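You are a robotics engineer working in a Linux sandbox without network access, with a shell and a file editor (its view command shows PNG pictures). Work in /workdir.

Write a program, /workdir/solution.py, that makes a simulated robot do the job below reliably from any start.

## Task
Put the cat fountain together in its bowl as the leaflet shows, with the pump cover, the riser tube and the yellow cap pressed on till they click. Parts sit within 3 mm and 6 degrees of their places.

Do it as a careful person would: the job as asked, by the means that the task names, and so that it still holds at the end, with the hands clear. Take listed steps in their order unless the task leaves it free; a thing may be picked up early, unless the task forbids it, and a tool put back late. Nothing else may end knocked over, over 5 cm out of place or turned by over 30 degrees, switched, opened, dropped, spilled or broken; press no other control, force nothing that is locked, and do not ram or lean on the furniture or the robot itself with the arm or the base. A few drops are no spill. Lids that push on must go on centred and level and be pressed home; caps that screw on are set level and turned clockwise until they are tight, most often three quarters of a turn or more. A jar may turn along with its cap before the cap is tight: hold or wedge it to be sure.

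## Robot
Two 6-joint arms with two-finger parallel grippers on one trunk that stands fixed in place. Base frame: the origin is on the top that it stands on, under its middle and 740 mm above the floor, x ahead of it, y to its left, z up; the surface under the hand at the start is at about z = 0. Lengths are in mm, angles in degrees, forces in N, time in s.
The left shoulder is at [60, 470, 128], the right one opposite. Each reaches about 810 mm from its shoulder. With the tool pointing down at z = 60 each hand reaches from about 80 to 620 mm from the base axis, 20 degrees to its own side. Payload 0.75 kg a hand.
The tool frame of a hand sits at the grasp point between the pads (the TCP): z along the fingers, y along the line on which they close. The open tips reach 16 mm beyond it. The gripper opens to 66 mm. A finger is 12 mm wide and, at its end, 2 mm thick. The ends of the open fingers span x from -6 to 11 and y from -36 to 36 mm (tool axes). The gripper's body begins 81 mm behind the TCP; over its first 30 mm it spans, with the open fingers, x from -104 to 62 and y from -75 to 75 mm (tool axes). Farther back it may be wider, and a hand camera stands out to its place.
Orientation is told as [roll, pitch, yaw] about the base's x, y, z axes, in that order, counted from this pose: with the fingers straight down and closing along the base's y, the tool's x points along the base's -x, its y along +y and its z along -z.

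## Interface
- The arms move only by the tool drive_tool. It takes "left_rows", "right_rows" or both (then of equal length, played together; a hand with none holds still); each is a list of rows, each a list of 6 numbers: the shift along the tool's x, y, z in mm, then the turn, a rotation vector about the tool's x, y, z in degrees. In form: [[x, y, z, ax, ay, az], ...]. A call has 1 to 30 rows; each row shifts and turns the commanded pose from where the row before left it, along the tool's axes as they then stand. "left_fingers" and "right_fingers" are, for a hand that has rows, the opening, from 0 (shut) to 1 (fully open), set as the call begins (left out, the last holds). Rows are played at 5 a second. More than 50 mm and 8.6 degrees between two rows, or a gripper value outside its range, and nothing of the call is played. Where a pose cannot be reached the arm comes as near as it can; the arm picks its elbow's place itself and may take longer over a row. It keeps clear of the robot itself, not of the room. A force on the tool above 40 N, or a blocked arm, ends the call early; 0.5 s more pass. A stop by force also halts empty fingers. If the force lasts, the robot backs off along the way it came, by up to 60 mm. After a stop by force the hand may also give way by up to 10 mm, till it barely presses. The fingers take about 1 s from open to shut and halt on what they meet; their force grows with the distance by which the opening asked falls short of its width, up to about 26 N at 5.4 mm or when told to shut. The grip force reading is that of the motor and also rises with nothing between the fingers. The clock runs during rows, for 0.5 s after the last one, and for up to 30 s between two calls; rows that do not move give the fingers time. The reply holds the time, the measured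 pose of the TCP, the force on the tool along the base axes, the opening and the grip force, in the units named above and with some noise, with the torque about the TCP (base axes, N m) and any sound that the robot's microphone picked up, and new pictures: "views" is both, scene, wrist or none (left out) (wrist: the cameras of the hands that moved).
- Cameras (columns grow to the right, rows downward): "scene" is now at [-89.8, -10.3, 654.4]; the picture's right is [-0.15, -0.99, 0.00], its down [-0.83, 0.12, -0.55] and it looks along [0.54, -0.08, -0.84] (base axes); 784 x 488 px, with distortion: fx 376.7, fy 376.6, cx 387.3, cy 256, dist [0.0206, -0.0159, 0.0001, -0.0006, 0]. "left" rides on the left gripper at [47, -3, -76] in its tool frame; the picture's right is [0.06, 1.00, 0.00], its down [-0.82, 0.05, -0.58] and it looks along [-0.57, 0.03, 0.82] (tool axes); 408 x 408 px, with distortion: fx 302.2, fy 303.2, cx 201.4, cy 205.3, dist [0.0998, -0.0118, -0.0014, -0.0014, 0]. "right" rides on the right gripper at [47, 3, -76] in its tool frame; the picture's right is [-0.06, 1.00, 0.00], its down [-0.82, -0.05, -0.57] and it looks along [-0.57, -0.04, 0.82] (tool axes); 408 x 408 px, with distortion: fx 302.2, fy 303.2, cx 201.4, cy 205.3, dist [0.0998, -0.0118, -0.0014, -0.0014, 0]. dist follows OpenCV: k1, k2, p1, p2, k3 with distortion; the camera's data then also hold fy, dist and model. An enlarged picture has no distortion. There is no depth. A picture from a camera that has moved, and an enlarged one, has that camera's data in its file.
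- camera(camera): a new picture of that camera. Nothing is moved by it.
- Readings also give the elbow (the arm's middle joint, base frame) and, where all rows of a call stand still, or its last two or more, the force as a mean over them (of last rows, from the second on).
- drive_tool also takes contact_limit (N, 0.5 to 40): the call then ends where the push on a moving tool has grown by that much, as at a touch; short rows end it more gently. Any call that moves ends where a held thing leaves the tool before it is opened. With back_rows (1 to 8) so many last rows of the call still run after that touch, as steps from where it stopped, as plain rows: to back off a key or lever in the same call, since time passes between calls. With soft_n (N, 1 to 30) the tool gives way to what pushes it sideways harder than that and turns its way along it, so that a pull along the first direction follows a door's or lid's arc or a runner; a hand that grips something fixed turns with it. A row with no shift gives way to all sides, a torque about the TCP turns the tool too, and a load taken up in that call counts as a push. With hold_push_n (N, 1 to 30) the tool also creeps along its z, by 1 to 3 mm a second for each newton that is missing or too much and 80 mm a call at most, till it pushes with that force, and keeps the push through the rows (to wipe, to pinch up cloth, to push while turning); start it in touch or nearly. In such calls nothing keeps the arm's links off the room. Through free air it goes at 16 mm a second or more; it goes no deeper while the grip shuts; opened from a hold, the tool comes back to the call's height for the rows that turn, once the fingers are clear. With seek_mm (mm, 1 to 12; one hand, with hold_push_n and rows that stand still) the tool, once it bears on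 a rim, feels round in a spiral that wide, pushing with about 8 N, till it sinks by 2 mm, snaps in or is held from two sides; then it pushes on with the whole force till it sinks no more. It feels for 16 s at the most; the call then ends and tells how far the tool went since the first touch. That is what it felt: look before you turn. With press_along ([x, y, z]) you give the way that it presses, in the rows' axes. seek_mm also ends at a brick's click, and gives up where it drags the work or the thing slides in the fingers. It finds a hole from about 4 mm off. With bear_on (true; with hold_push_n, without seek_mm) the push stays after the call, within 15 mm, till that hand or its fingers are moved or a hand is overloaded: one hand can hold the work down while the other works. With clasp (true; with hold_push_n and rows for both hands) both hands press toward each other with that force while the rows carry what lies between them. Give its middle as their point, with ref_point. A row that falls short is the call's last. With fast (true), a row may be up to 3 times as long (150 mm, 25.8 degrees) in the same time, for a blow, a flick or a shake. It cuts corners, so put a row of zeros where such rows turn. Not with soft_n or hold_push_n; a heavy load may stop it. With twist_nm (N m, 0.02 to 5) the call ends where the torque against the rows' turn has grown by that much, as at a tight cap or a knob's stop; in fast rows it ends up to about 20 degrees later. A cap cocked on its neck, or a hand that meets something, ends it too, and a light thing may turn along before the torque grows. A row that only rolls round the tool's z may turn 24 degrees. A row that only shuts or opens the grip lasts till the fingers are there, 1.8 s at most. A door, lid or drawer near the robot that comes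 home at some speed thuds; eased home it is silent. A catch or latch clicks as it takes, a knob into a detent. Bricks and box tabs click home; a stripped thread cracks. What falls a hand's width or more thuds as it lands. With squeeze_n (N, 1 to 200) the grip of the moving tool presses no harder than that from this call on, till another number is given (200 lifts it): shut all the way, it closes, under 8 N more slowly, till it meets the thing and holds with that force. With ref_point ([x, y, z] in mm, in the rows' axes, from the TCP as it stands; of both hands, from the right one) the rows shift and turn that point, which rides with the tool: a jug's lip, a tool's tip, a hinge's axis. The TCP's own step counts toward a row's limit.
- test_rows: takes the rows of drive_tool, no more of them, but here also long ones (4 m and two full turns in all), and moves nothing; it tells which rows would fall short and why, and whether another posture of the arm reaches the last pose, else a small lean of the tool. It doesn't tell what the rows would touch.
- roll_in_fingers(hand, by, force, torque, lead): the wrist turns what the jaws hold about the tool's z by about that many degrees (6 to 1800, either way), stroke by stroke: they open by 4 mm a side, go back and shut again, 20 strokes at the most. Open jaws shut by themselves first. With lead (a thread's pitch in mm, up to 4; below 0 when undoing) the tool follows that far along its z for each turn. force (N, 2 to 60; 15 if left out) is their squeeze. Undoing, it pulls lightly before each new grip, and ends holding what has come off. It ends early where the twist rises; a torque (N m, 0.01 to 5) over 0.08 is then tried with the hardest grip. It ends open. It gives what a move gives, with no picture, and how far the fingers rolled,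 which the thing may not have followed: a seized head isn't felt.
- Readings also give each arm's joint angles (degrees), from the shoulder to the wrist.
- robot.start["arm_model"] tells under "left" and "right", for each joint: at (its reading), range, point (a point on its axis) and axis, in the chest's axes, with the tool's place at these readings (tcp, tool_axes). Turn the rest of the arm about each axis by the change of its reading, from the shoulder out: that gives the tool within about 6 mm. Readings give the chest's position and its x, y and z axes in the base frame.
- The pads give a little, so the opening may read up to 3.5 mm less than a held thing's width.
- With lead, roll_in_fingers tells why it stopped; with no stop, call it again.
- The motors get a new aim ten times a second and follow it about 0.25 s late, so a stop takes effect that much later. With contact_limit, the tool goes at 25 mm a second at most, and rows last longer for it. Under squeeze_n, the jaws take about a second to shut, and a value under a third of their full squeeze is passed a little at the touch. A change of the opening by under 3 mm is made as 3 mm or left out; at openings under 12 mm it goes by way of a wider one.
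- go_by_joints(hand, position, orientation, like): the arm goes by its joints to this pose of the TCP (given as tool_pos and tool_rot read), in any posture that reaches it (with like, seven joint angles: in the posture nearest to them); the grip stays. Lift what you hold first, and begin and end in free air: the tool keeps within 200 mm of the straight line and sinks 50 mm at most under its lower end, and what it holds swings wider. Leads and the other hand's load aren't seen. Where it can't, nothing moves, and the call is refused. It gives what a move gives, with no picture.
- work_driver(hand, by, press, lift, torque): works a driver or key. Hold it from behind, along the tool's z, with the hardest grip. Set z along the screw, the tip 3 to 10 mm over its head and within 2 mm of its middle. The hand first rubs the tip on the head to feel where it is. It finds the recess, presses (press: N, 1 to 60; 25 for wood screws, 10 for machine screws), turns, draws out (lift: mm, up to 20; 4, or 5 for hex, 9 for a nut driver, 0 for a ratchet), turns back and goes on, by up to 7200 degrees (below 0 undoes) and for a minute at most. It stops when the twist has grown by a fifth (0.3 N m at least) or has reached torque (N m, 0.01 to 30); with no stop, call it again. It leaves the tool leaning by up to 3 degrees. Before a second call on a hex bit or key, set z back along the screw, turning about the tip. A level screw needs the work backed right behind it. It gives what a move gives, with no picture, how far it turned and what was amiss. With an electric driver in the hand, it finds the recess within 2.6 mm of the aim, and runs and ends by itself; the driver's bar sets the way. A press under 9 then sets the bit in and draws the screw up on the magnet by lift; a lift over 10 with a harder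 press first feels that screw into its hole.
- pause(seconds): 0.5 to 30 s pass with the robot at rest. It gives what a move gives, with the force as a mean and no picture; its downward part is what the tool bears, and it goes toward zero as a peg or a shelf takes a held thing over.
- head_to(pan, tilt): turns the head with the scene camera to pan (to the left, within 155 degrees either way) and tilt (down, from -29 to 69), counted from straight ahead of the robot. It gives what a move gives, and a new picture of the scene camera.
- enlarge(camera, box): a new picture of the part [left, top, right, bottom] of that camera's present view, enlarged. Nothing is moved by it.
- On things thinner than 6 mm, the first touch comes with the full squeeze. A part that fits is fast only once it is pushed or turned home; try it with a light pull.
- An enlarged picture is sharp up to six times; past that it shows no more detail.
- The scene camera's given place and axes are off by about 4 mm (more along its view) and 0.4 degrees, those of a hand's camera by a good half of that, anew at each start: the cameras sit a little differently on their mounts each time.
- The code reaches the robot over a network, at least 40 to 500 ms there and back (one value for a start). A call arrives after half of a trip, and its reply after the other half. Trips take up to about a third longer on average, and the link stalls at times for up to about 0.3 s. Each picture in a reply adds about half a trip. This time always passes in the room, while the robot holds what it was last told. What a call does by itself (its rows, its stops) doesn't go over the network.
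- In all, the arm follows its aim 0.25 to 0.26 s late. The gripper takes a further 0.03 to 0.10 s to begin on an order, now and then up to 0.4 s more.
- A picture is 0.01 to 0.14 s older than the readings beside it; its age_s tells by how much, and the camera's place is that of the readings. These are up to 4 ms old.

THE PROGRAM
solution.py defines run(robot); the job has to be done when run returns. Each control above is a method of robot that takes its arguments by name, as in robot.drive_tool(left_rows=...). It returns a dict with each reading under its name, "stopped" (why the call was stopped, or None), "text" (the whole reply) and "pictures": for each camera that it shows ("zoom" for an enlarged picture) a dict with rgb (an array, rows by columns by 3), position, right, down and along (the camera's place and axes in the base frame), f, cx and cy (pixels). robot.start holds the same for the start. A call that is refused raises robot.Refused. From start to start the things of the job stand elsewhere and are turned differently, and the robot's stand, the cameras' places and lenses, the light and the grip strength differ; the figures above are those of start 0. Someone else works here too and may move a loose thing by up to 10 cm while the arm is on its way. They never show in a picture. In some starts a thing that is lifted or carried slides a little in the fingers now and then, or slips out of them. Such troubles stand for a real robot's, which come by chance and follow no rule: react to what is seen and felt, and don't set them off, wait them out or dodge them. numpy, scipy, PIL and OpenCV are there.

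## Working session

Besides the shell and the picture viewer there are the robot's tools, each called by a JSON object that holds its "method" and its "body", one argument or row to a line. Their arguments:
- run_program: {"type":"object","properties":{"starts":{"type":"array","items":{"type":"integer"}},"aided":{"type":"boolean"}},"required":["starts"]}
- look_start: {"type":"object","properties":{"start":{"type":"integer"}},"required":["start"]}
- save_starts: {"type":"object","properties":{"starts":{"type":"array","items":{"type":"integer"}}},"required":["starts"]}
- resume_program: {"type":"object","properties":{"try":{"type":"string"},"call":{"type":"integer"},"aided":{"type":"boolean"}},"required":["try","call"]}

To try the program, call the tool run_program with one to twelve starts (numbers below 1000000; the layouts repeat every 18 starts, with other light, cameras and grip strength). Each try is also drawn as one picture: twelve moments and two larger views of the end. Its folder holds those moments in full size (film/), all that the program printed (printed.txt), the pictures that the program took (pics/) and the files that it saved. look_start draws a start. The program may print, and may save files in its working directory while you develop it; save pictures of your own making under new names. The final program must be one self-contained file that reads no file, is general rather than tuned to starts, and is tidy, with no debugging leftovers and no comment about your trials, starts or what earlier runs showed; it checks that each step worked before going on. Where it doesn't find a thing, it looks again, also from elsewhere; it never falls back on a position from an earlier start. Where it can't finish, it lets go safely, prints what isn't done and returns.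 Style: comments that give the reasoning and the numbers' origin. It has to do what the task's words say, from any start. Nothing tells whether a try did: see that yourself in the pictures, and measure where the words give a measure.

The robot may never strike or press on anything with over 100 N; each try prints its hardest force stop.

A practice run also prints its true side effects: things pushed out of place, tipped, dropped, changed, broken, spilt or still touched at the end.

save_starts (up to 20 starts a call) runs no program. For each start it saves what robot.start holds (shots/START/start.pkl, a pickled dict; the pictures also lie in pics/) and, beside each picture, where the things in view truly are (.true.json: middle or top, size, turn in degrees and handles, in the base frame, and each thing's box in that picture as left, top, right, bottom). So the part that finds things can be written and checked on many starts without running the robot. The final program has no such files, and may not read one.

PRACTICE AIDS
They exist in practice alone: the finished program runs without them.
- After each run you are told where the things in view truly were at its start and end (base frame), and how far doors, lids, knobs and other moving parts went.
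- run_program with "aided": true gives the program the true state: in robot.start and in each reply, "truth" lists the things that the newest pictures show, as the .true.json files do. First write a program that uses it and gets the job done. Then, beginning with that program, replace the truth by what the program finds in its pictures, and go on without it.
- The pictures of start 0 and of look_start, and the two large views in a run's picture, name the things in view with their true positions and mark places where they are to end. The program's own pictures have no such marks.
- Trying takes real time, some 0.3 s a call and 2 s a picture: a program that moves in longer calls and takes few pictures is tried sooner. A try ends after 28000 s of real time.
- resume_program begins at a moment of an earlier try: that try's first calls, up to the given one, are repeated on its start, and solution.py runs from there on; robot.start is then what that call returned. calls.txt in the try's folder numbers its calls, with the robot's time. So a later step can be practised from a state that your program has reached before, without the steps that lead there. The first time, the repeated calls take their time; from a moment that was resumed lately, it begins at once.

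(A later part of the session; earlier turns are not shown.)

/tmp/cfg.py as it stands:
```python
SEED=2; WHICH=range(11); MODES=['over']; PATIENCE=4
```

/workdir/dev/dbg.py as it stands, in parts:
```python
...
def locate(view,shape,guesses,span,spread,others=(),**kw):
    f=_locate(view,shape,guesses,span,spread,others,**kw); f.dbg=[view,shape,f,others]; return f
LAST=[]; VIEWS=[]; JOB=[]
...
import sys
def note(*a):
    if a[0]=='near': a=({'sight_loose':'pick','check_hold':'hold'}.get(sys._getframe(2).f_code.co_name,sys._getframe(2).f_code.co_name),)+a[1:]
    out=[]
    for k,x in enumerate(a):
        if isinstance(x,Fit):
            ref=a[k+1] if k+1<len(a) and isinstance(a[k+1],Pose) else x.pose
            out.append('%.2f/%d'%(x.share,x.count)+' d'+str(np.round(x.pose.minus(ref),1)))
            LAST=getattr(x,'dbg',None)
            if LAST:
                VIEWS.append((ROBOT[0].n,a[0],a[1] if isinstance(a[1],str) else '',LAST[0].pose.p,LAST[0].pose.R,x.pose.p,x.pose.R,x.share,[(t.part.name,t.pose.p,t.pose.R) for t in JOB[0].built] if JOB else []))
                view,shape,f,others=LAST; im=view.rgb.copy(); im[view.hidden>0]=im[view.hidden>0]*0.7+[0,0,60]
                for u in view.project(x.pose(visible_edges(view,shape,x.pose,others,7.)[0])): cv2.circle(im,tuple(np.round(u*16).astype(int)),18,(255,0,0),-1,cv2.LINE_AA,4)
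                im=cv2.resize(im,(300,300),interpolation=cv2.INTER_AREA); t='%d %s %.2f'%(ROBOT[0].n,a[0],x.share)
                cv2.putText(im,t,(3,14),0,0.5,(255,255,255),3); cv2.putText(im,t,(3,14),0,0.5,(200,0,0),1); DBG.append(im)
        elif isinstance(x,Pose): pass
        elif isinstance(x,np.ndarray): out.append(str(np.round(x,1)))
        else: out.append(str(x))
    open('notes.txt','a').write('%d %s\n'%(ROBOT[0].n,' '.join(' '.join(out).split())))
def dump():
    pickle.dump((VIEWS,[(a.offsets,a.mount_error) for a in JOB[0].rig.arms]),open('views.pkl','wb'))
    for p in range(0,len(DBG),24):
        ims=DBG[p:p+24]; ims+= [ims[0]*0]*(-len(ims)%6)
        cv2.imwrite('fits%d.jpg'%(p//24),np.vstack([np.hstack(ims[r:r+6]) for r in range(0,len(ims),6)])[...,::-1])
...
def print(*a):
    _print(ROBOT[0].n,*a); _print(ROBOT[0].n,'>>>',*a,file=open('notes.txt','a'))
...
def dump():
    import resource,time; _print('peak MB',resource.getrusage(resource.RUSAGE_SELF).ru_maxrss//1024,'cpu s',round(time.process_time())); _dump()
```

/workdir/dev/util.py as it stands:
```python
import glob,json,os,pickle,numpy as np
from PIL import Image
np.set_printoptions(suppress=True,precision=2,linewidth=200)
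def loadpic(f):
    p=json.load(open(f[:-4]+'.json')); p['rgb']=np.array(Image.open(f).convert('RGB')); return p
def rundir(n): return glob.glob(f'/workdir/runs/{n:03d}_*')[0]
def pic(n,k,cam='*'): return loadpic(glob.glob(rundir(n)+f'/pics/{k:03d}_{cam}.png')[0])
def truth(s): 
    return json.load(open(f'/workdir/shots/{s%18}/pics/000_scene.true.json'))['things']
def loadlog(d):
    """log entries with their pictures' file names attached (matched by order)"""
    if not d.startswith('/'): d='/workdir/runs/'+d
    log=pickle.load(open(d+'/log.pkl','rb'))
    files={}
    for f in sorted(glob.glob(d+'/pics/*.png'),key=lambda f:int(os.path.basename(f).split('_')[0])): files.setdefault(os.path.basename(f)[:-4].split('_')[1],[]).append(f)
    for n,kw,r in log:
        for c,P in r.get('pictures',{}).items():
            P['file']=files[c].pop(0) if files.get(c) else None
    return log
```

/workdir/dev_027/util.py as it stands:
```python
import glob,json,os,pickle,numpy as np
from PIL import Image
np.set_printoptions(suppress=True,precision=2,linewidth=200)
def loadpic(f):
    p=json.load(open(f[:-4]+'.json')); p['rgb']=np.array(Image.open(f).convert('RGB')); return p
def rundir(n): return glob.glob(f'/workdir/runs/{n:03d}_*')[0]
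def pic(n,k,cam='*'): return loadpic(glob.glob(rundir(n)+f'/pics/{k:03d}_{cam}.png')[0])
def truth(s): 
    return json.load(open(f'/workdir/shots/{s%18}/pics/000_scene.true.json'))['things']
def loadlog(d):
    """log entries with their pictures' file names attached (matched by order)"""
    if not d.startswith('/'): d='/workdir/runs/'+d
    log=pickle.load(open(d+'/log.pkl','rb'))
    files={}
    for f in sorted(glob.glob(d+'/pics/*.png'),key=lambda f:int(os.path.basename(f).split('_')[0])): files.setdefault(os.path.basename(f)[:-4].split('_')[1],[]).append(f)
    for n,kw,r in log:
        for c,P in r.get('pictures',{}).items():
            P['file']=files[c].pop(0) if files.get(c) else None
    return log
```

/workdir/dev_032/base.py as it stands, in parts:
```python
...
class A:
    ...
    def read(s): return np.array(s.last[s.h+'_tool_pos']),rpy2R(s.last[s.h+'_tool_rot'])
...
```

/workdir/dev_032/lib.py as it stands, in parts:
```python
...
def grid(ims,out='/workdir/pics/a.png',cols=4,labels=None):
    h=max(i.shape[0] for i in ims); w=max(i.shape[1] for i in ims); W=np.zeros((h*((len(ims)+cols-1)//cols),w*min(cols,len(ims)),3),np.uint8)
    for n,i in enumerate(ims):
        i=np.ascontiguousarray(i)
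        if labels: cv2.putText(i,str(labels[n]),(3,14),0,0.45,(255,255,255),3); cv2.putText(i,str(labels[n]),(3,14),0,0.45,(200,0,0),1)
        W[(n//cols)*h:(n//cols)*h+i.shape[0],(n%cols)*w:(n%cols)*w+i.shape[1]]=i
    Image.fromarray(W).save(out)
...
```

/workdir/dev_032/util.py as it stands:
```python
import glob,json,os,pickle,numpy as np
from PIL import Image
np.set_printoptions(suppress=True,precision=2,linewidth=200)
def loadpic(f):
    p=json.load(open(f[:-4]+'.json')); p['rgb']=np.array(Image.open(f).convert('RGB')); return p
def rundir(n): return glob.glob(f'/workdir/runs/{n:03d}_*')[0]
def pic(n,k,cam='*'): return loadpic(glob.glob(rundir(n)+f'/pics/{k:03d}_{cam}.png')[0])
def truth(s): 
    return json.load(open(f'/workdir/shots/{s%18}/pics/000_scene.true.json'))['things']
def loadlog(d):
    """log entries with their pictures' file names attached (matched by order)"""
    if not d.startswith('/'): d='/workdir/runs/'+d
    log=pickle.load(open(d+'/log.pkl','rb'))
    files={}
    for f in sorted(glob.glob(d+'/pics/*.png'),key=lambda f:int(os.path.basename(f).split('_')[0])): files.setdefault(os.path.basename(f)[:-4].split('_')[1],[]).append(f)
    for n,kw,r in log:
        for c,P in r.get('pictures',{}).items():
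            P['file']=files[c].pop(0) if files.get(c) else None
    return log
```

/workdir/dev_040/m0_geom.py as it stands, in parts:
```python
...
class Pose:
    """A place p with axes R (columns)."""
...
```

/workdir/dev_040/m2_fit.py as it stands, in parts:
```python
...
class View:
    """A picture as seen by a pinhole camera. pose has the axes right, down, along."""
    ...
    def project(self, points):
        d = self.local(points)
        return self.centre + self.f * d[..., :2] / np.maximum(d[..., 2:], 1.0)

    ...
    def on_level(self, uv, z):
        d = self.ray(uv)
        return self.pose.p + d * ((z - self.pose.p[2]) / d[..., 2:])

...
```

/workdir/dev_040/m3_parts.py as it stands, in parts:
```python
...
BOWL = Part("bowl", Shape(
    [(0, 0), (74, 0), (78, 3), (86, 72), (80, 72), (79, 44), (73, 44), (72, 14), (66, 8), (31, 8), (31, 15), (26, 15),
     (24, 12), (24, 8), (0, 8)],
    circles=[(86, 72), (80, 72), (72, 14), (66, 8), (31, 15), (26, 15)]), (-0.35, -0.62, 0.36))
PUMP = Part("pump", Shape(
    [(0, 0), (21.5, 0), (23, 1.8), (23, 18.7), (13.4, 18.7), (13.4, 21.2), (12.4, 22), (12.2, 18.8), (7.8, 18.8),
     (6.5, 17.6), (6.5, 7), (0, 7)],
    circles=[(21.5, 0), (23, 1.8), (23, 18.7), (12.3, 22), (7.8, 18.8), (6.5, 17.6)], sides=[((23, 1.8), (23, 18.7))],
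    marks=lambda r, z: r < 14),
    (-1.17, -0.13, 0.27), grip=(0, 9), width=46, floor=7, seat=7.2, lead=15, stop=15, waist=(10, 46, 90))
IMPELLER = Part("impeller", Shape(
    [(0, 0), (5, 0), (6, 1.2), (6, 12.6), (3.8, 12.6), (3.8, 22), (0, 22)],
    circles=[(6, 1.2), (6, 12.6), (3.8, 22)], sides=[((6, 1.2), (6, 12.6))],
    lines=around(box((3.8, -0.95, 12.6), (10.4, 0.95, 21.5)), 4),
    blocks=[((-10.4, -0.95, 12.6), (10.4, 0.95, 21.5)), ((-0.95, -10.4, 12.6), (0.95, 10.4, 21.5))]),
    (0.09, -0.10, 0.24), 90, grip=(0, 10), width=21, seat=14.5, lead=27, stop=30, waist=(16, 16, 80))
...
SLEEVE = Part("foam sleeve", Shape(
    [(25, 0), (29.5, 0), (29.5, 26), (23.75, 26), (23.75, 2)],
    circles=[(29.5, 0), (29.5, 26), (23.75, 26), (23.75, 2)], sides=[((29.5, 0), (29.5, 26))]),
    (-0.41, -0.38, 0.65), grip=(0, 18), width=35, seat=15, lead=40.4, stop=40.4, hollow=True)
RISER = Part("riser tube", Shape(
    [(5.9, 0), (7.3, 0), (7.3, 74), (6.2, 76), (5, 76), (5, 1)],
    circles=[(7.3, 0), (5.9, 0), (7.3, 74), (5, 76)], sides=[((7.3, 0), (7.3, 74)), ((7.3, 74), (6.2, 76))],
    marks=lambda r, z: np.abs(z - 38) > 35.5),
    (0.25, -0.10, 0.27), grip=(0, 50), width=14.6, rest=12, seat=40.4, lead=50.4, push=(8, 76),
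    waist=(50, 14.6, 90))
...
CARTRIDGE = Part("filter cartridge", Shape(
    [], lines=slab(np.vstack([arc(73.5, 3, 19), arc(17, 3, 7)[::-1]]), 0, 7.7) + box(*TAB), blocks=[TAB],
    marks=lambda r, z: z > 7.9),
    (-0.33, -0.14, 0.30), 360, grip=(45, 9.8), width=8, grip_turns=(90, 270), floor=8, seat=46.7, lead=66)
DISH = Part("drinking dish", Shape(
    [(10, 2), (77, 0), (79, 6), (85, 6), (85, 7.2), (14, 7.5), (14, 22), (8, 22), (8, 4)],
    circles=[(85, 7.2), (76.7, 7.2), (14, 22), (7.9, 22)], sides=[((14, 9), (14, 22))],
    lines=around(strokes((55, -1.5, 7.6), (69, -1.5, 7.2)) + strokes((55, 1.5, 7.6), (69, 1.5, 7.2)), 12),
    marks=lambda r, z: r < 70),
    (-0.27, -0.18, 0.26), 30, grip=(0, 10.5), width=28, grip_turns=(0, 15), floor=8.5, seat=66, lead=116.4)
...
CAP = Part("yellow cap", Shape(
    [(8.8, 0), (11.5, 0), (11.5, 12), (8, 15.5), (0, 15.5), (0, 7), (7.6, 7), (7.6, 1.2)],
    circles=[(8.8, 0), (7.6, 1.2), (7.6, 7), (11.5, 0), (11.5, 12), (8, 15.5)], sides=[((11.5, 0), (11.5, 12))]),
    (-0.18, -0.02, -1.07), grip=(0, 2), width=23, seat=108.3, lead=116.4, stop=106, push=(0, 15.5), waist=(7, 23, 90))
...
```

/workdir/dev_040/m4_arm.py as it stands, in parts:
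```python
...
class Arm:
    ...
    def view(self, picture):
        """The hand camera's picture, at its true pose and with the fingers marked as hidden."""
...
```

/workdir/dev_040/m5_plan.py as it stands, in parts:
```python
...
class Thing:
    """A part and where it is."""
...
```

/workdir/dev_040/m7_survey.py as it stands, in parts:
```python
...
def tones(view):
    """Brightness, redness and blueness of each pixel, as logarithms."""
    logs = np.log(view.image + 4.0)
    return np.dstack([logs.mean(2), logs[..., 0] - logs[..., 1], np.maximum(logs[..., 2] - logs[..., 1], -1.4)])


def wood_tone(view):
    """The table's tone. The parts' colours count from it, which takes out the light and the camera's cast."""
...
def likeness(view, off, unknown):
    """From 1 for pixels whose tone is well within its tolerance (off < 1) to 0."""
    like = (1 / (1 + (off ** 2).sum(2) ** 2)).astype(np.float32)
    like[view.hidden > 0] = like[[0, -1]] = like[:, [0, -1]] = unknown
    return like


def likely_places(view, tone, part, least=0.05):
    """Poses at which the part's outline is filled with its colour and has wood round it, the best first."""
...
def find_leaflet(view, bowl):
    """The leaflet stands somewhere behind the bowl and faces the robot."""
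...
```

```bash
cd /workdir/dev; cat > x6.py <<'EOF'
from lib import *
import resource,time,tracemalloc,lib
lib.note=lambda *a:None
rss=lambda:resource.getrusage(resource.RUSAGE_SELF).ru_maxrss//1024
print('start',rss())
log=loadlog('042_start69'); view=View(loadpic(log[3][2]['pictures']['scene']['file']))
tone=tones(view)-wood_tone(view); tracemalloc.start()
for part in (BOWL,DISH,CARTRIDGE,SLEEVE,PUMP,CAP,IMPELLER,RISER):
    tracemalloc.reset_peak(); t=time.time(); P=likely_places(view,tone,part); print(part.name,rss(),tracemalloc.get_traced_memory()[1]>>20,round(time.time()-t,1),P[0].p)
tracemalloc.reset_peak(); t=time.time(); find_leaflet(view,Thing(BOWL,Pose([322,-150,0]))); print(rss(),tracemalloc.get_traced_memory()[1]>>20,time.time()-t)
EOF
python3 x6.py
```

```text
start 99
bowl 138 21 0.1 [ 330. -160.    0.]
drinking dish 139 21 0.1 [ 350. -420.    0.]
filter cartridge 139 21 0.7 [ 299.3  -605.41    0.  ]
foam sleeve 161 43 0.2 [151.42 234.83   0.  ]
pump 187 69 0.3 [ 158.5  -196.17    0.  ]
yellow cap 230 110 0.4 [252. -36.   0.]
impeller 248 110 0.4 [426. 276.   0.]
riser tube 248 110 0.3 [186.  60.  12.]
248 60 2.2634763717651367
```

```bash
cd /workdir/dev; cat >> dbg.py <<'EOF'
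_note=note; PEAK=[0]
def mem():
    import resource; m=resource.getrusage(resource.RUSAGE_SELF).ru_maxrss//1024
    if m>PEAK[0]+30: PEAK[0]=m; open('mem.txt','a').write('%d %d\n'%(ROBOT[0].n,m))
EOF
python3 - <<'EOF'
s=open('/workdir/dev/dbg.py').read()
s=s.replace("def note(*a):\n","def note(*a):\n    mem()\n").replace("_note=note; ","")
open('/workdir/dev/dbg.py','w').write(s)
EOF
echo "SEED=2; WHICH=range(11); MODES=['over']; PATIENCE=5" > /tmp/cfg.py; ./mk.sh e30.py /tmp/cfg.py
```

```text
(no output)
```

{"method": "run_program", "body": {
  "starts": [1,2,4],
  "aided": true
}}

```text
start 1: the program ran to its end; ended at 494 s after 225 calls; force stops 0; side effects: none; picture: runs/047_start1/film.png
truly, at the start (base frame, mm): fountain bowl middle [331.0, -12.0, 36.0], turned -88.0 degrees; fountain pump middle [64.0, -137.0, 11.0], turned -38.0 degrees; impeller middle [195.0, 31.0, 11.0], turned -134.0 degrees; foam sleeve middle [2.0, 129.0, 13.0], turned -44.0 degrees; filter carrier middle [365.0, 180.0, 11.0], turned 86.0 degrees; filter cartridge middle [440.0, -404.0, 10.0], turned -58.0 degrees; filter cartridge middle [370.0, 385.0, 10.0], turned -73.0 degrees; drinking dish middle [365.0, -205.0, 11.0], turned -90.0 degrees; fountain flower middle [83.0, -333.0, 9.0], turned 150.0 degrees; pump cover middle [194.0, -211.0, 12.0], turned 69.0 degrees; riser tube middle [220.0, 264.0, 50.0], turned -80.0 degrees; bubbler cap middle [275.0, 443.0, 8.0], turned 27.0 degrees; drying holder middle [224.0, 238.0, 14.0], turned -80.0 degrees; leaflet middle [626.0, -78.0, 133.0], turned -91.0 degrees
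truly, at the end (base frame, mm): fountain bowl middle [329.0, -11.0, 36.0], turned -87.0 degrees; fountain pump middle [329.0, -11.0, 19.0], turned -83.0 degrees; impeller middle [287.0, -10.0, 16.0], turned -158.0 degrees; foam sleeve middle [2.0, 129.0, 13.0], turned -44.0 degrees; filter carrier middle [365.0, 180.0, 11.0], turned 86.0 degrees; filter cartridge middle [440.0, -404.0, 10.0], turned -58.0 degrees; filter cartridge middle [370.0, 385.0, 10.0], turned -73.0 degrees; drinking dish middle [365.0, -205.0, 11.0], turned -90.0 degrees; fountain flower middle [83.0, -333.0, 9.0], turned 150.0 degrees; pump cover middle [194.0, -211.0, 12.0], turned 69.0 degrees; riser tube middle [220.0, 264.0, 50.0], turned -80.0 degrees; bubbler cap middle [275.0, 443.0, 8.0], turned 27.0 degrees; drying holder middle [224.0, 238.0, 14.0], turned -80.0 degrees
60 DROP pump over [330. -14.  95.] 1 -> [(331.0, -12.0, 19.0, 0, -81.0)]
60 Trouble: injected
113 DROP impeller over [282.   5. 106.] 50 -> [(287.0, -10.0, 16.0, 80, -147.0)]
113 Trouble: injected
175 Trouble: the fingers missed the impeller
198 Trouble: the impeller is overturned and cannot be stood up
212 Trouble: the impeller is overturned and cannot be stood up
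225 Trouble: the impeller is overturned and cannot be stood up
225 Not fitted: impeller, pump cover, foam sleeve, riser tube, filter carrier, filter cartridge, filter cartridge, drinking dish, flower, yellow cap
peak MB 853 cpu s 165

start 2: the program ran to its end; ended at 1174 s after 489 calls; force stops 4, the hardest at 75 N; side effects: none; picture: runs/047_start2/film.png
truly, at the start (base frame, mm): fountain bowl middle [236.0, -47.0, 36.0], turned -101.0 degrees; fountain pump middle [84.0, -200.0, 11.0], turned 50.0 degrees; impeller middle [381.0, -60.0, 11.0], turned 6.0 degrees; foam sleeve middle [35.0, 212.0, 13.0], turned -106.0 degrees; filter carrier middle [320.0, 158.0, 11.0], turned 175.0 degrees; filter cartridge middle [320.0, -517.0, 10.0], turned -121.0 degrees; filter cartridge middle [459.0, 356.0, 10.0], turned -48.0 degrees; drinking dish middle [269.0, -252.0, 11.0], turned -90.0 degrees; fountain flower middle [137.0, -306.0, 9.0], turned 175.0 degrees; pump cover middle [25.0, -287.0, 12.0], turned 172.0 degrees; riser tube middle [174.0, 176.0, 50.0], turned -80.0 degrees; bubbler cap middle [162.0, 294.0, 8.0], turned 108.0 degrees; leaflet middle [556.0, -117.0, 133.0], turned -93.0 degrees; drying holder middle [179.0, 150.0, 14.0], turned -80.0 degrees
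truly, at the end (base frame, mm): fountain bowl middle [236.0, -47.0, 36.0], turned -101.0 degrees; filter carrier middle [236.0, -47.0, 55.0], turned 105.0 degrees; filter cartridge middle [320.0, -517.0, 10.0], turned -121.0 degrees; filter cartridge middle [459.0, 356.0, 10.0], turned -48.0 degrees; drinking dish middle [269.0, -252.0, 11.0], turned -90.0 degrees; fountain flower middle [137.0, -306.0, 9.0], turned 175.0 degrees; riser tube middle [236.0, -47.0, 78.0], turned -86.0 degrees; bubbler cap middle [162.0, 294.0, 8.0], turned 108.0 degrees; drying holder middle [179.0, 150.0, 14.0], turned -80.0 degrees
61 DROP pump over [235. -46.  97.] 1 -> [(236.0, -47.0, 19.0, 0, 14.0)]
61 Trouble: injected
130 DROP impeller over [236. -45.  96.] 1 -> [(236.0, -47.0, 25.0, 0, -38.0)]
130 Trouble: injected
209 DROP pump cover over [237. -46. 100.] 1 -> [(236.0, -47.0, 39.0, 0, 127.0)]
209 Trouble: injected
273 DROP foam sleeve over [237. -48. 102.] 2 -> [(236.0, -46.0, 28.0, 0, -101.0)]
273 Trouble: injected
315 DROP riser tube over [236. -46. 124.] 1 -> [(236.0, -47.0, 79.0, 0, -85.0)]
315 Trouble: injected
384 DROP filter carrier over [236. -45. 151.] 1 -> [(236.0, -47.0, 55.0, 0, 105.0)]
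384 Trouble: injected
411 Trouble: the right arm was stopped: stopped in row 17 (right hand): the force on the tool passed its limit at 75 N (the readings are from after the stop); the commanded pose is now the measured one
436 Trouble: the right arm was stopped: stopped in row 17 (right hand): the force on the tool passed its limit at 62 N (the readings are from after the stop); the commanded pose is now the measured one
461 Trouble: the right arm was stopped: stopped in row 17 (right hand): the force on the tool passed its limit at 59 N (the readings are from after the stop); the commanded pose is now the measured one
486 Trouble: the right arm was stopped: stopped in row 17 (right hand): the force on the tool passed its limit at 55 N (the readings are from after the stop); the commanded pose is now the measured one
489 Not fitted: filter carrier, filter cartridge, filter cartridge, drinking dish, flower, yellow cap
peak MB 846 cpu s 746

start 4: the program ran to its end; ended at 1837 s after 911 calls; force stops 0; side effects: none; picture: runs/047_start4/film.png
truly, at the start (base frame, mm): fountain bowl middle [285.0, -48.0, 36.0], turned -90.0 degrees; fountain pump middle [81.0, -298.0, 11.0], turned -144.0 degrees; impeller middle [71.0, 165.0, 11.0], turned 42.0 degrees; foam sleeve middle [144.0, -178.0, 13.0], turned 16.0 degrees; filter carrier middle [354.0, 179.0, 11.0], turned 69.0 degrees; filter cartridge middle [242.0, -419.0, 10.0], turned -177.0 degrees; filter cartridge middle [320.0, 401.0, 10.0], turned 104.0 degrees; drinking dish middle [289.0, -272.0, 11.0], turned -87.0 degrees; fountain flower middle [387.0, -411.0, 9.0], turned -105.0 degrees; pump cover middle [23.0, -203.0, 12.0], turned -160.0 degrees; riser tube middle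 [165.0, 296.0, 50.0], turned -92.0 degrees; bubbler cap middle [95.0, 278.0, 8.0], turned -151.0 degrees; leaflet middle [578.0, -1.0, 133.0], turned -90.0 degrees; drying holder middle [164.0, 270.0, 14.0], turned -92.0 degrees
truly, at the end (base frame, mm): fountain bowl middle [285.0, -48.0, 36.0], turned -90.0 degrees; drinking dish middle [285.0, -48.0, 77.0], turned -60.0 degrees; fountain flower middle [285.0, -47.0, 97.0], turned 1.0 degrees; riser tube middle [284.0, -48.0, 78.0], turned -57.0 degrees; bubbler cap middle [284.0, -48.0, 116.0], turned -126.0 degrees; drying holder middle [164.0, 271.0, 14.0], turned -92.0 degrees
61 DROP pump over [287. -50.  96.] 3 -> [(284.0, -48.0, 21.0, 6, -162.0)]
61 Trouble: injected
136 Trouble: the impeller is not where it was
181 DROP impeller over [288. -48. 102.] 1 -> [(285.0, -48.0, 25.0, 0, 70.0)]
181 Trouble: injected
261 DROP pump cover over [290. -49.  97.] 1 -> [(285.0, -48.0, 39.0, 0, 166.0)]
261 Trouble: injected
319 DROP foam sleeve over [290. -49.  98.] 1 -> [(286.0, -49.0, 41.0, 12, 2.0)]
319 Trouble: injected
403 DROP riser tube over [287. -50. 123.] 3 -> [(285.0, -48.0, 79.0, 0, -59.0)]
403 Trouble: injected
462 DROP filter carrier over [308. -12. 151.] 41 -> [(372.0, 95.0, 11.0, 0, 98.0)]
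462 Trouble: injected
553 DROP filter cartridge over [323. -28. 141.] 38 -> [(242.0, -419.0, 10.0, 0, -177.0), (319.0, -28.0, 57.0, 0, -60.0)]
553 Trouble: injected
600 DROP filter cartridge over [256. -67. 146.] 38 -> [(252.0, -66.0, 57.0, 0, 119.0), (319.0, -28.0, 57.0, 0, -60.0)]
600 Trouble: injected
641 DROP drinking dish over [286. -49. 150.] 3 -> [(285.0, -48.0, 77.0, 0, -60.0)]
641 Trouble: injected
680 DROP flower over [321. -85. 138.] 48 -> [(315.0, -84.0, 81.0, 3, -67.0)]
680 Trouble: injected
755 DROP yellow cap over [231.  18. 117.] 89 -> []
755 Trouble: injected
911 The fountain is put together.
peak MB 759 cpu s 492
```

```bash
cd /workdir/runs; cat 047_start1/mem.txt | tr '\n' ';'; echo; awk '$1>=113' 047_start1/notes.txt | grep -v confirm | cut -c1-130 | head -70; echo; awk '$1>=384 && $1<=412' 047_start2/notes.txt | grep -v confirm| cut -c1-130
```

```text
4 186;5 222;7 260;9 316;11 366;13 455;14 501;130 571;136 606;188 653;189 727;195 764;211 834;
113 >>> DROP impeller over [282.   5. 106.] 50 -> [(287.0, -10.0, 16.0, 80, -147.0)]
113 >>> Trouble: injected
119 rim 0.89/164 d[ 0.2 0.1 -0. 0. 0. -0. ]
120 rim 0.93/278 d[-0.2 -0.1 0. -0. 0. 0. ]
121 leaflet 0.90/104 d[0. 0. 0. 0. 0. 0.] [528. -76.9 -0.9] -2
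136 rough impeller 0.39/120 d[0. 0. 0. 0. 0. 0.] [286.5 -6.3 34.8] 7
137 examine impeller 0.27/328 d[ 0.7 -1.2 -3.3 -0.7 0.6 0.8]
137 rough impeller 0.68/108 d[0. 0. 0. 0. 0. 0.] [281.6 -2.7 10.8] 77
138 examine impeller 0.61/293 d[-1.2 0.9 3. 0.1 5. -1. ]
138 rough impeller 0.45/72 d[0. 0. 0. 0. 0. 0.] [286.1 -17.5 25.4] 174
139 examine impeller 0.31/211 d[ 4.6 1.7 -1.1 1.8 1.3 -9.1]
139 rough impeller 0.39/121 d[0. 0. 0. 0. 0. 0.] [285.7 -4.7 42.2] 9
140 examine impeller 0.26/340 d[ 0.7 0.8 -0.3 0.9 0.4 5.9]
140 rough impeller 0.62/64 d[0. 0. 0. 0. 0. 0.] [318.4 -5.1 56.2] 158
141 examine impeller 0.47/199 d[ 0.4 -0.3 -1.4 -0.7 -0.1 0.8]
141 rough impeller 0.64/104 d[0. 0. 0. 0. 0. 0.] [281.4 -2.5 12.9] 71
142 examine impeller 0.54/296 d[-0.3 0.3 -0.2 4.8 3.8 -0.5]
148 rough impeller 0.39/131 d[0. 0. 0. 0. 0. 0.] [289.7 -20.1 30.6] 5
149 examine impeller 0.25/359 d[ 0.9 1.8 -0.6 3.5 -3.7 0.8]
149 rough impeller 0.54/117 d[0. 0. 0. 0. 0. 0.] [281. -1.7 14.2] 80
150 examine impeller 0.66/310 d[-0.6 0. -0.6 -0.6 1.6 1.6]
150 rough impeller 0.48/88 d[0. 0. 0. 0. 0. 0.] [324.4 -19.1 52.1] 170
151 examine impeller 0.48/209 d[-1.6 -2.2 7.9 3.7 -3.7 6.8]
151 FOUND 0.66 [284.6 -11.6 15.5] 80
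151 TURN right 57 95 80 [114.6 110.6 5.7]
155 pick impeller 0.71/242 d[-0.3 -0. 0.6 -0.3 0.3 0.1]
157 pick impeller 0.64/344 d[-0.1 -0.2 -0.1 0.2 -0.1 0.1]
172 grip [-2.1 4.5 10.6] 0.0 21
175 >>> Trouble: the fingers missed the impeller
178 rim 0.89/164 d[-1.7 1.4 -0. -0. 0. -0. ]
179 rim 0.92/278 d[-0.2 -0.2 -0. -0. 0. -0. ]
180 leaflet 0.90/104 d[0. 0. 0. 0. 0. 0.] [528. -76.8 -0.9] -2
195 rough impeller 0.46/116 d[0. 0. 0. 0. 0. 0.] [286.6 -19.9 25.4] 1
196 examine impeller 0.29/358 d[ 0.4 0.6 4.1 2.2 -2.9 4. ]
196 rough impeller 0.57/115 d[0. 0. 0. 0. 0. 0.] [281.9 -1.5 16.4] 81
197 examine impeller 0.65/315 d[ 0.1 0.5 -2.3 -1.2 -0.7 0.5]
197 rough impeller 0.46/91 d[0. 0. 0. 0. 0. 0.] [320.7 -16. 44.6] 175
198 examine impeller 0.39/190 d[ 1.6 1.3 -5.3 5.6 -1.5 -0.2]
198 FOUND 0.65 [284.2 -11.6 16.1] 80
198 >>> Trouble: the impeller is overturned and cannot be stood up
200 rim 0.89/164 d[-1.7 1.4 -0. -0. 0. -0. ]
201 rim 0.92/278 d[-0.2 -0.2 -0. -0. 0. -0. ]
202 leaflet 0.90/104 d[0. 0. 0. 0. 0. 0.] [528. -76.9 -0.9] -2
212 >>> Trouble: the impeller is overturned and cannot be stood up
213 rim 0.89/164 d[-1.7 1.4 -0. -0. 0. -0. ]
214 rim 0.92/278 d[-0.2 -0.2 -0. -0. 0. -0. ]
215 leaflet 0.90/104 d[0. 0. 0. 0. 0. 0.] [528. -76.9 -0.9] -2
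225 >>> Trouble: the impeller is overturned and cannot be stood up
225 >>> Not fitted: impeller, pump cover, foam sleeve, riser tube, filter carrier, filter cartridge, filter cartridge, drinking di

384 >>> DROP filter carrier over [236. -45. 151.] 1 -> [(236.0, -47.0, 55.0, 0, 105.0)]
384 >>> Trouble: injected
390 rim 0.74/164 d[ 0.2 0.2 0. -0. -0. -0. ]
391 rim 0.74/274 d[-0.2 -0.2 0. 0. -0. -0. ]
392 leaflet 0.87/134 d[0. 0. 0. 0. 0. 0.] [ 460.4 -110.7 0.6] -4
403 rough filter carrier 0.40/528 d[0. 0. 0. 0. 0. 0.] [235.6 -46. 62.5] 2
404 examine filter carrier 0.50/600 d[ -1. -0.9 -12.3 1.7 1.1 0.4]
404 rough filter carrier 0.46/527 d[0. 0. 0. 0. 0. 0.] [233.1 -46.9 61.7] 13
405 examine filter carrier 0.42/634 d[ 0.8 -0.6 -2.6 -0.3 -3. 0.1]
405 rough filter carrier 0.41/433 d[0. 0. 0. 0. 0. 0.] [242.7 -47.3 49.2] 36
406 examine filter carrier 0.35/567 d[-0.4 0.1 -0.4 0.1 0.7 0. ]
411 >>> Trouble: the right arm was stopped: stopped in row 17 (right hand): the force on the tool passed its limit at 75 N (the re
```

```bash
cd /workdir/dev; python3 - <<'EOF'
s=open('dbg.py').read()
s=s.replace("f.dbg=[view,shape,f,others]","f.dbg=[view,shape,None,others]")
open('dbg.py','w').write(s)
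EOF
cat > x7.py <<'EOF'
from lib import *
log=loadlog('047_start2')
for i in range(399,414):
    n,kw,r=log[i]; print(i,n,len(kw.get('right_rows',kw.get('left_rows',[]))),[k for k in kw if 'rows' in k],r.get('right_tool_pos'),r.get('right_tool_rot'),r.get('right_elbow'),r.get('left_tool_pos'),r.get('left_tool_rot'),r.get('left_elbow'),r.get('stopped'))
print(log[411][2]['text'])
EOF
python3 x7.py; cat f.py
```

```text
399 head_to 0 [] [297.8, -471.0, 236.7] [-0.2, 0.2, -0.2] [-1.9, -470.1, 428.0] [297.1, 465.6, 238.6] [-2.1, 1.0, -2.4] [1.1, 469.1, 428.2] None
400 drive_tool 22 ['right_rows'] [213.9, -83.4, 223.2] [0.0, 18.3, 67.3] [126.9, -301.9, 374.1] [297.1, 465.7, 238.7] [-2.1, 1.0, -2.4] [1.1, 469.1, 428.2] None
401 go_by_joints 0 [] [214.0, -83.5, 223.3] [0.0, 18.3, 67.3] [126.9, -301.9, 374.1] [297.1, 465.7, 238.7] [-2.1, 1.0, -2.4] [1.1, 469.1, 428.2] None
402 enlarge 0 [] None None None None None None None
403 camera 0 [] None None None None None None None
404 enlarge 0 [] None None None None None None None
405 enlarge 0 [] None None None None None None None
406 enlarge 0 [] None None None None None None None
407 camera 0 [] None None None None None None None
408 camera 0 [] None None None None None None None
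409 drive_tool 22 ['right_rows'] [298.7, -471.6, 236.7] [-0.2, 0.3, -0.2] [0.3, -469.9, 427.9] [297.1, 466.2, 239.0] [-2.1, 0.9, -2.4] [1.1, 469.1, 428.2] None
410 head_to 0 [] [298.6, -471.6, 236.7] [-0.2, 0.3, -0.2] [0.3, -469.9, 427.9] [297.1, 466.2, 239.0] [-2.1, 0.9, -2.4] [1.1, 469.1, 428.2] None
411 drive_tool 19 ['right_rows'] [623.4, -500.0, 139.2] [-0.1, -7.3, -2.9] [299.0, -483.0, 317.8] [297.1, 466.3, 239.0] [-2.1, 0.9, -2.4] [1.1, 469.1, 428.2] stopped in row 17 (right hand): the force on the tool passed its limit at 75 N (the readings are from after the stop); the commanded pose is now the measured one
412 drive_tool 7 ['right_rows'] [623.2, -500.0, 167.1] [-0.1, -7.2, -2.9] [302.9, -483.1, 312.9] [297.1, 466.3, 239.0] [-2.1, 0.9, -2.4] [1.1, 469.1, 428.2] None
413 go_by_joints 0 [] [622.9, -499.9, 167.1] [-0.1, -7.1, -2.9] [302.9, -483.1, 312.9] [297.1, 466.3, 239.0] [-2.1, 0.9, -2.4] [1.1, 469.1, 428.2] None
clock: 843.3
left_tool_pos: [297.1, 466.3, 239.0]
left_tool_rot: [-2.1, 0.9, -2.4]
left_wrist_force: [0.6, -0.3, 0.7]
left_wrist_torque: [-0.04, 0.04, 0.04]
left_gripper_width: 66.1
left_gripper_force: 0.0
left_joint angles: [-0.8, -22.4, 0.0, 110.4, 2.0, 93.1, -3.2]
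left_elbow: [1.1, 469.1, 428.2]
right_tool_pos: [623.4, -500.0, 139.2]
right_tool_rot: [-0.1, -7.3, -2.9]
right_wrist_force: [-4.6, 0.1, 3.1]
right_wrist_torque: [-0.14, -1.49, 0.19]
right_gripper_width: 66.1
right_gripper_force: 0.0
right_joint angles: [-3.0, 40.3, 0.0, 46.1, -0.1, 86.4, -0.1]
right_elbow: [299.0, -483.0, 317.8]
right joints allow a turn about the tool's z of: [170.0, -170.0]
chest position: [0.2, 0.0, 128.1]
chest axes: [[1.0, 0.0001, 0.0001], [-0.0001, 1.0, 0.0], [-0.0001, 0.0, 1.0]]
head pan, tilt: [0.0, 55.0]
stops so far: 1, the hardest at 75 N
stopped in row 17 (right hand): the force on the tool passed its limit at 75 N (the readings are from after the stop); the commanded pose is now the measured one
import sys,glob,cv2,numpy as np,re
# f.py RUN_start call call ...: fit overlays of those calls
ims=[]
for arg in sys.argv[1:]:
    r,calls=arg.split(':'); d='/workdir/runs/'+r; T=[]
    for f in sorted(glob.glob(d+'/fits*.jpg'),key=lambda f:int(f.split('fits')[-1][:-4])):
        im=cv2.imread(f); T+=[im[a:a+300,b:b+300] for a in range(0,im.shape[0],300) for b in range(0,im.shape[1],300)]
    N=[int(l.split()[0]) for l in open(d+'/notes.txt') if re.search(r' \d\.\d\d/\d+ ',l)]
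    ims+=[T[k] for c in calls.split(',') for k,n in enumerate(N) if n==int(c)]
k=min(4,len(ims)); ims+=[ims[0]*0]*(-len(ims)%k)
cv2.imwrite('/workdir/pics/a.png',np.vstack([np.hstack(ims[r:r+k]) for r in range(0,len(ims),k)]))
```

View /workdir/runs/047_start2/film.png

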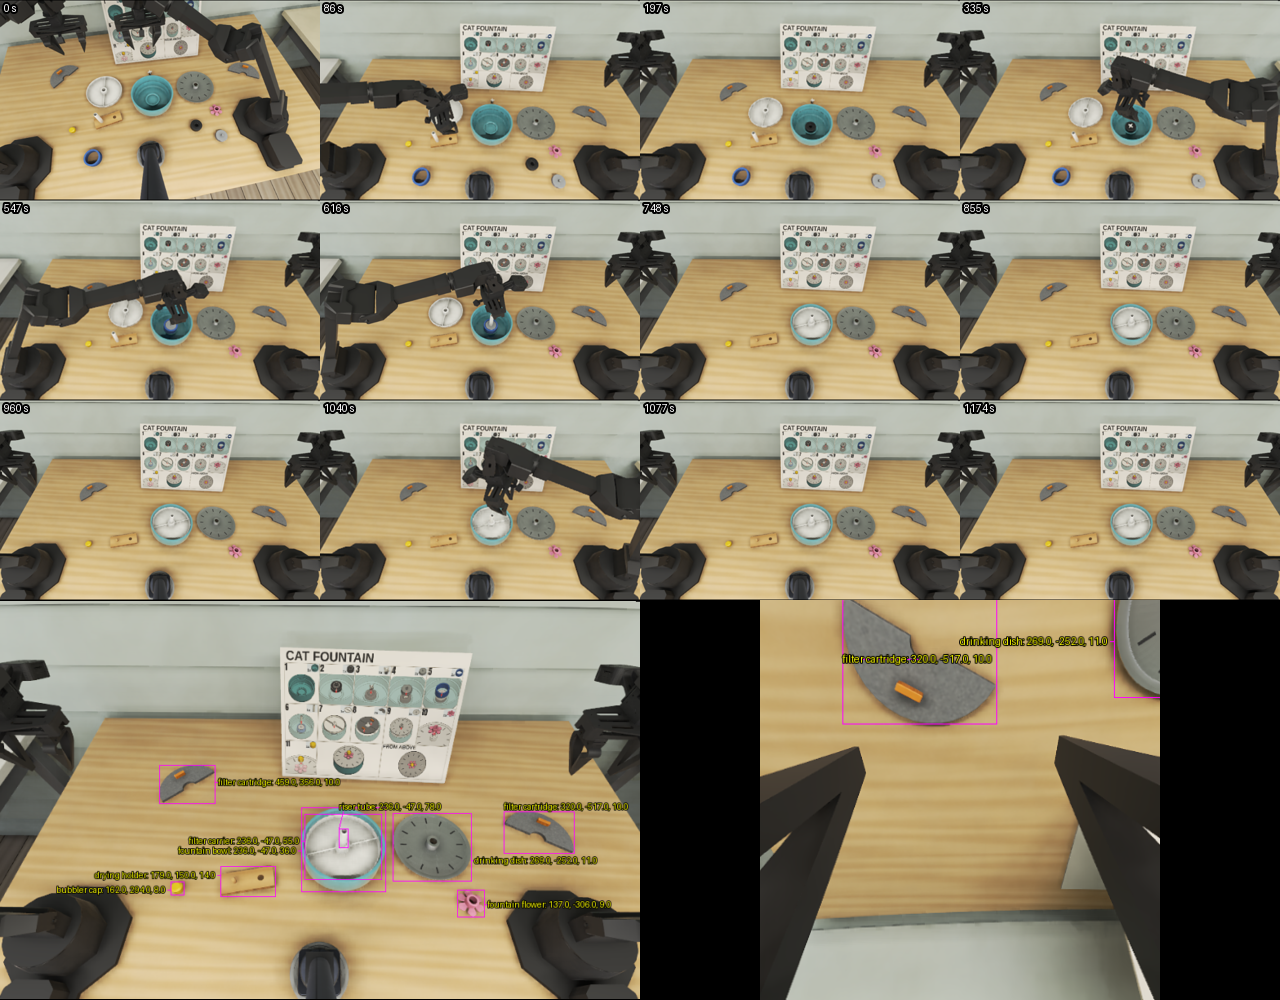

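```bash
cd /workdir/dev; cat util.py | head -30; cat > x8.py <<'EOF'
from lib import *
import re
seen={}
for d in sorted(glob.glob('/workdir/runs/0[1-4]*_start*'),reverse=True):
    s=int(d.split('start')[1])
    if s%18 in seen: continue
    try:
        log=loadlog(d.split('/')[-1])
        if log[3][0]!='head_to': continue
        seen[s%18]=(s,d,log[3][2]['pictures']['scene']['file'])
    except Exception as e: pass
print(sorted(seen))
pickle.dump(seen,open('/tmp/seen.pkl','wb'))
ims=[];L=[]
for k,(s,d,f) in sorted(seen.items()):
    v=View(loadpic(f)); ims.append(cv2.resize(v.rgb,(392,244),interpolation=cv2.INTER_AREA)); L.append(s)
grid(ims,cols=4,labels=L)
EOF
python3 x8.py
```

```text
import glob,json,os,pickle,numpy as np
from PIL import Image
np.set_printoptions(suppress=True,precision=2,linewidth=200)
def loadpic(f):
    p=json.load(open(f[:-4]+'.json')); p['rgb']=np.array(Image.open(f).convert('RGB')); return p
def rundir(n): return glob.glob(f'/workdir/runs/{n:03d}_*')[0]
def pic(n,k,cam='*'): return loadpic(glob.glob(rundir(n)+f'/pics/{k:03d}_{cam}.png')[0])
def truth(s): 
    return json.load(open(f'/workdir/shots/{s%18}/pics/000_scene.true.json'))['things']
def loadlog(d):
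    """log entries with their pictures' file names attached (matched by order)"""
    if not d.startswith('/'): d='/workdir/runs/'+d
    log=pickle.load(open(d+'/log.pkl','rb'))
    files={}
    for f in sorted(glob.glob(d+'/pics/*.png'),key=lambda f:int(os.path.basename(f).split('_')[0])): files.setdefault(os.path.basename(f)[:-4].split('_')[1],[]).append(f)
    for n,kw,r in log:
        for c,P in r.get('pictures',{}).items():
            P['file']=files[c].pop(0) if files.get(c) else None
    return log
[0, 1, 2, 3, 4, 5, 6, 7, 8, 9, 10, 11, 12, 13, 14, 15, 16, 17]
```

View /workdir/pics/a.png

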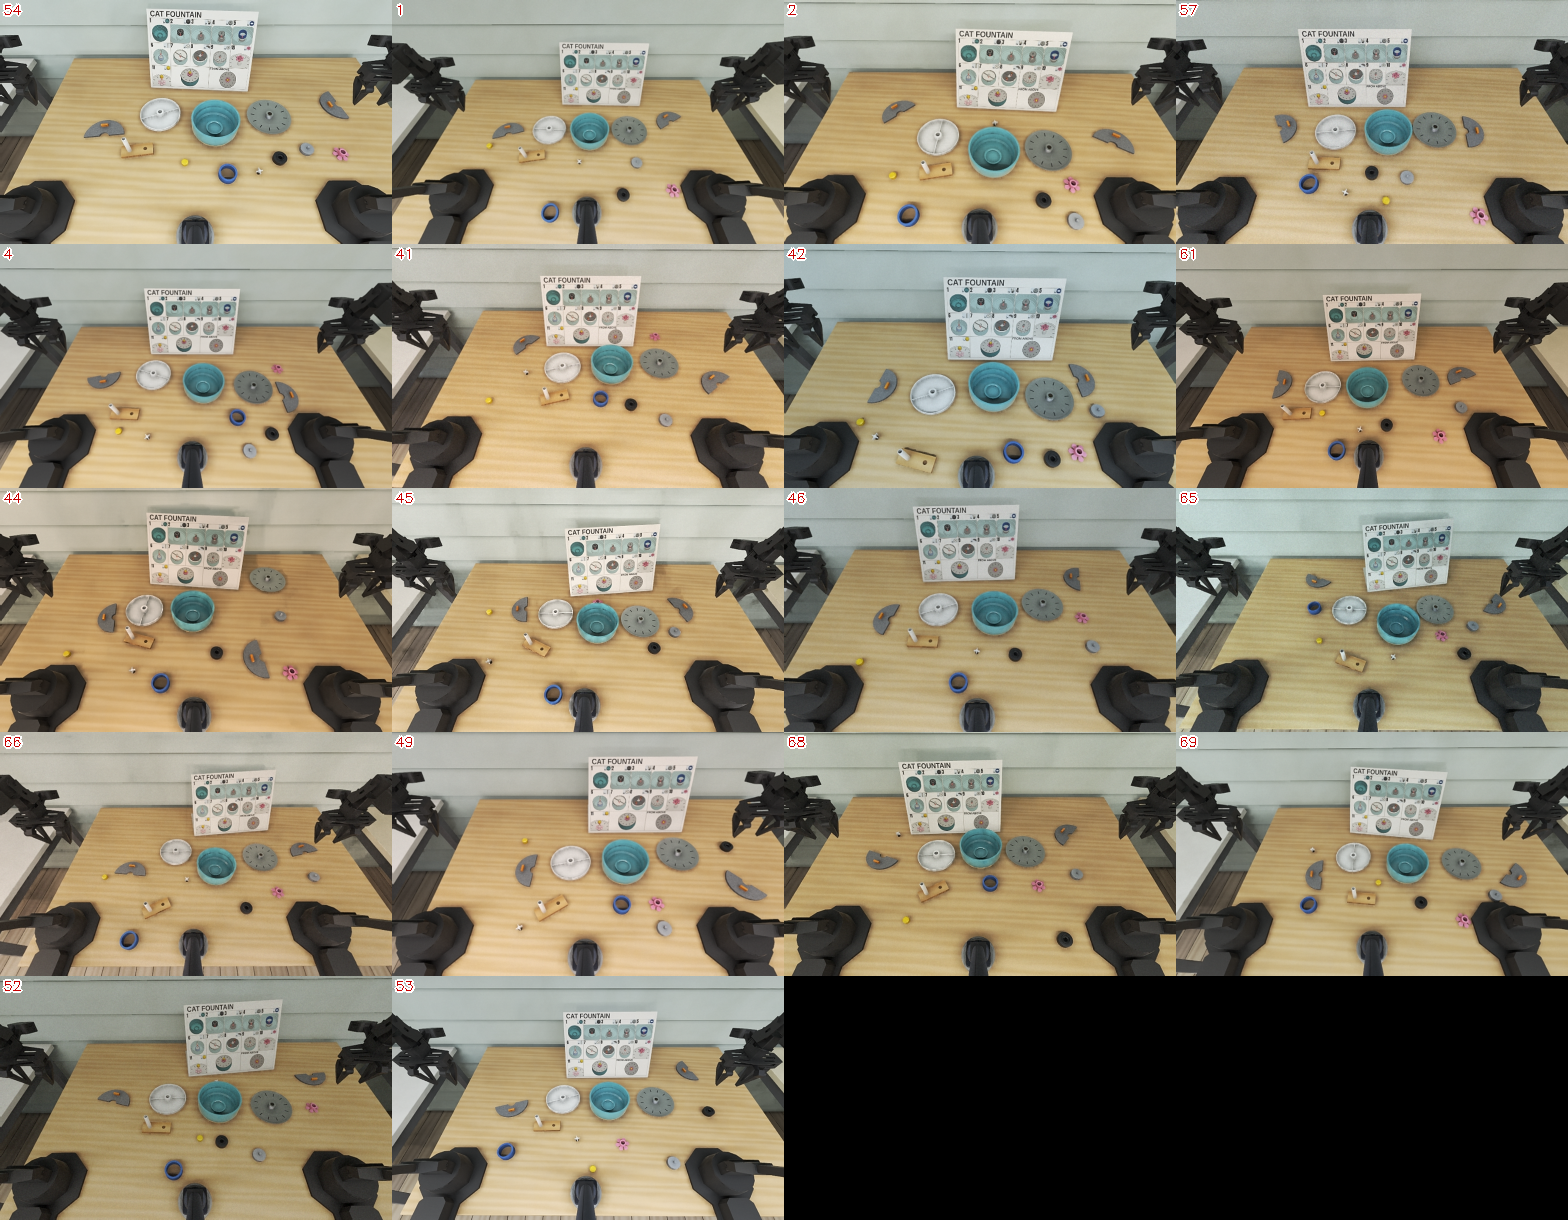

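```bash
cd /workdir/dev; cat > x9.py <<'EOF'
from lib import *
seen=pickle.load(open('/tmp/seen.pkl','rb'))
def woodiness(view, tone):
    return likeness(view, (tone - tone[..., :1].clip(-0.1, 0.3) * [0, -0.2, 0.35]) / [0.7, 0.13, 0.14], 0.4)
def outline(view):
    wood=(woodiness(view,tones(view)-wood_tone(view))>0.5).astype(np.uint8)
    wood=cv2.morphologyEx(wood,cv2.MORPH_OPEN,np.ones((5,5),np.uint8))
    c=max(cv2.findContours(wood,cv2.RETR_EXTERNAL,cv2.CHAIN_APPROX_SIMPLE)[0],key=cv2.contourArea)
    return view.on_level(cv2.convexHull(c)[:,0],0),wood
ims=[]
for k,(s,d,f) in sorted(seen.items()):
    v=View(loadpic(f)); P,wood=outline(v)
    far=P[P[:,0]>P[:,0].max()-60]; a,b=far[np.argmin(far[:,1])],far[np.argmax(far[:,1])]
    T=truth(s); lf=[t['centre'] for t in T if t['name']=='leaflet']
    print(s,P.min(0)[:2].round(),P.max(0)[:2].round(),cv2.minAreaRect(P[:,:2].astype(np.float32)),lf, max(t['centre'][0] for t in T if t['name']!='leaflet'))
    im=v.rgb.copy(); im[wood==0]//=2; cv2.polylines(im,[v.project(P).round().astype(np.int32)],True,(255,0,0),2); ims.append(cv2.resize(im,(314,195),interpolation=cv2.INTER_AREA))
grid(ims,cols=4)
EOF
python3 x9.py | sed -E 's/(\.[0-9])[0-9]+/\1/g'
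```

```text
54 [ -13. -805.] [795. 595.] ((391.3, -104.7), (1400.0, 807.9), 89.9) [[672.0, -25.0, 133.0]] 481.0
1 [ -88. -703.] [733. 692.] ((322.4, -5.4), (821.0, 1394.7), 0.0) [[626.0, -78.0, 133.0]] 440.0
2 [ -29. -762.] [710. 649.] ((338.9, -56.6), (1409.7, 739.1), 89.7) [[556.0, -117.0, 133.0]] 459.0
57 [ -29. -750.] [744. 646.] ((357.2, -52.0), (771.0, 1396.7), 0.0) [[578.0, 58.0, 133.0]] 381.0
4 [ -79. -736.] [690. 656.] ((305.2, -39.9), (1391.8, 768.0), 89.9) [[578.0, -1.0, 133.0]] 387.0
41 [ -56. -807.] [804. 603.] ((370.1, -102.6), (1407.7, 859.6), 89.4) [[619.0, -15.0, 133.0]] 592.0
42 [ -18. -738.] [656. 657.] ((314.2, -38.9), (1394.7, 672.8), 89.4) [[522.0, -95.0, 133.0]] 335.0
61 [ -83. -698.] [699. 705.] ((308.5, 3.3), (1403.3, 781.6), 89.9) [[535.0, -17.0, 133.0]] 356.0
44 [ -45. -708.] [785. 694.] ((369.5, -6.8), (1402.1, 829.2), 89.9) [[645.0, -4.0, 133.0]] 598.0
45 [ -70. -751.] [754. 660.] ((341.5, -45.8), (1410.8, 823.9), 89.9) [[609.0, -124.0, 133.0]] 448.0
46 [ -30. -749.] [798. 655.] ((382.6, -46.7), (1404.0, 828.5), 89.8) [[665.0, 42.0, 133.0]] 589.0
65 [ -67. -805.] [791. 609.] ((362.8, -97.4), (857.6, 1413.9), 0.0) [[649.0, -183.0, 133.0]] 594.0
66 [ -68. -802.] [787. 603.] ((358.8, -98.3), (852.1, 1404.2), 0.2) [[660.0, -206.0, 133.0]] 452.0
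49 [ -36. -850.] [756. 553.] ((359.7, -148.3), (1403.1, 789.7), 89.8) [[610.0, -223.0, 133.0]] 461.0
68 [ -44. -698.] [795. 696.] ((375.5, -1.1), (837.4, 1394.1), 0.0) [[619.0, 109.0, 133.0]] 526.0
69 [ -73. -870.] [754. 544.] ((337.6, -162.3), (825.0, 1414.6), 0.3) [[611.0, -111.0, 133.0]] 420.0
52 [ -48. -811.] [794. 597.] ((369.8, -106.3), (840.2, 1409.2), 0.4) [[656.0, -173.0, 133.0]] 515.0
53 [ -63. -800.] [793. 597.] ((364.0, -101.7), (1397.0, 854.4), 89.7) [[637.0, -108.0, 133.0]] 588.0
```

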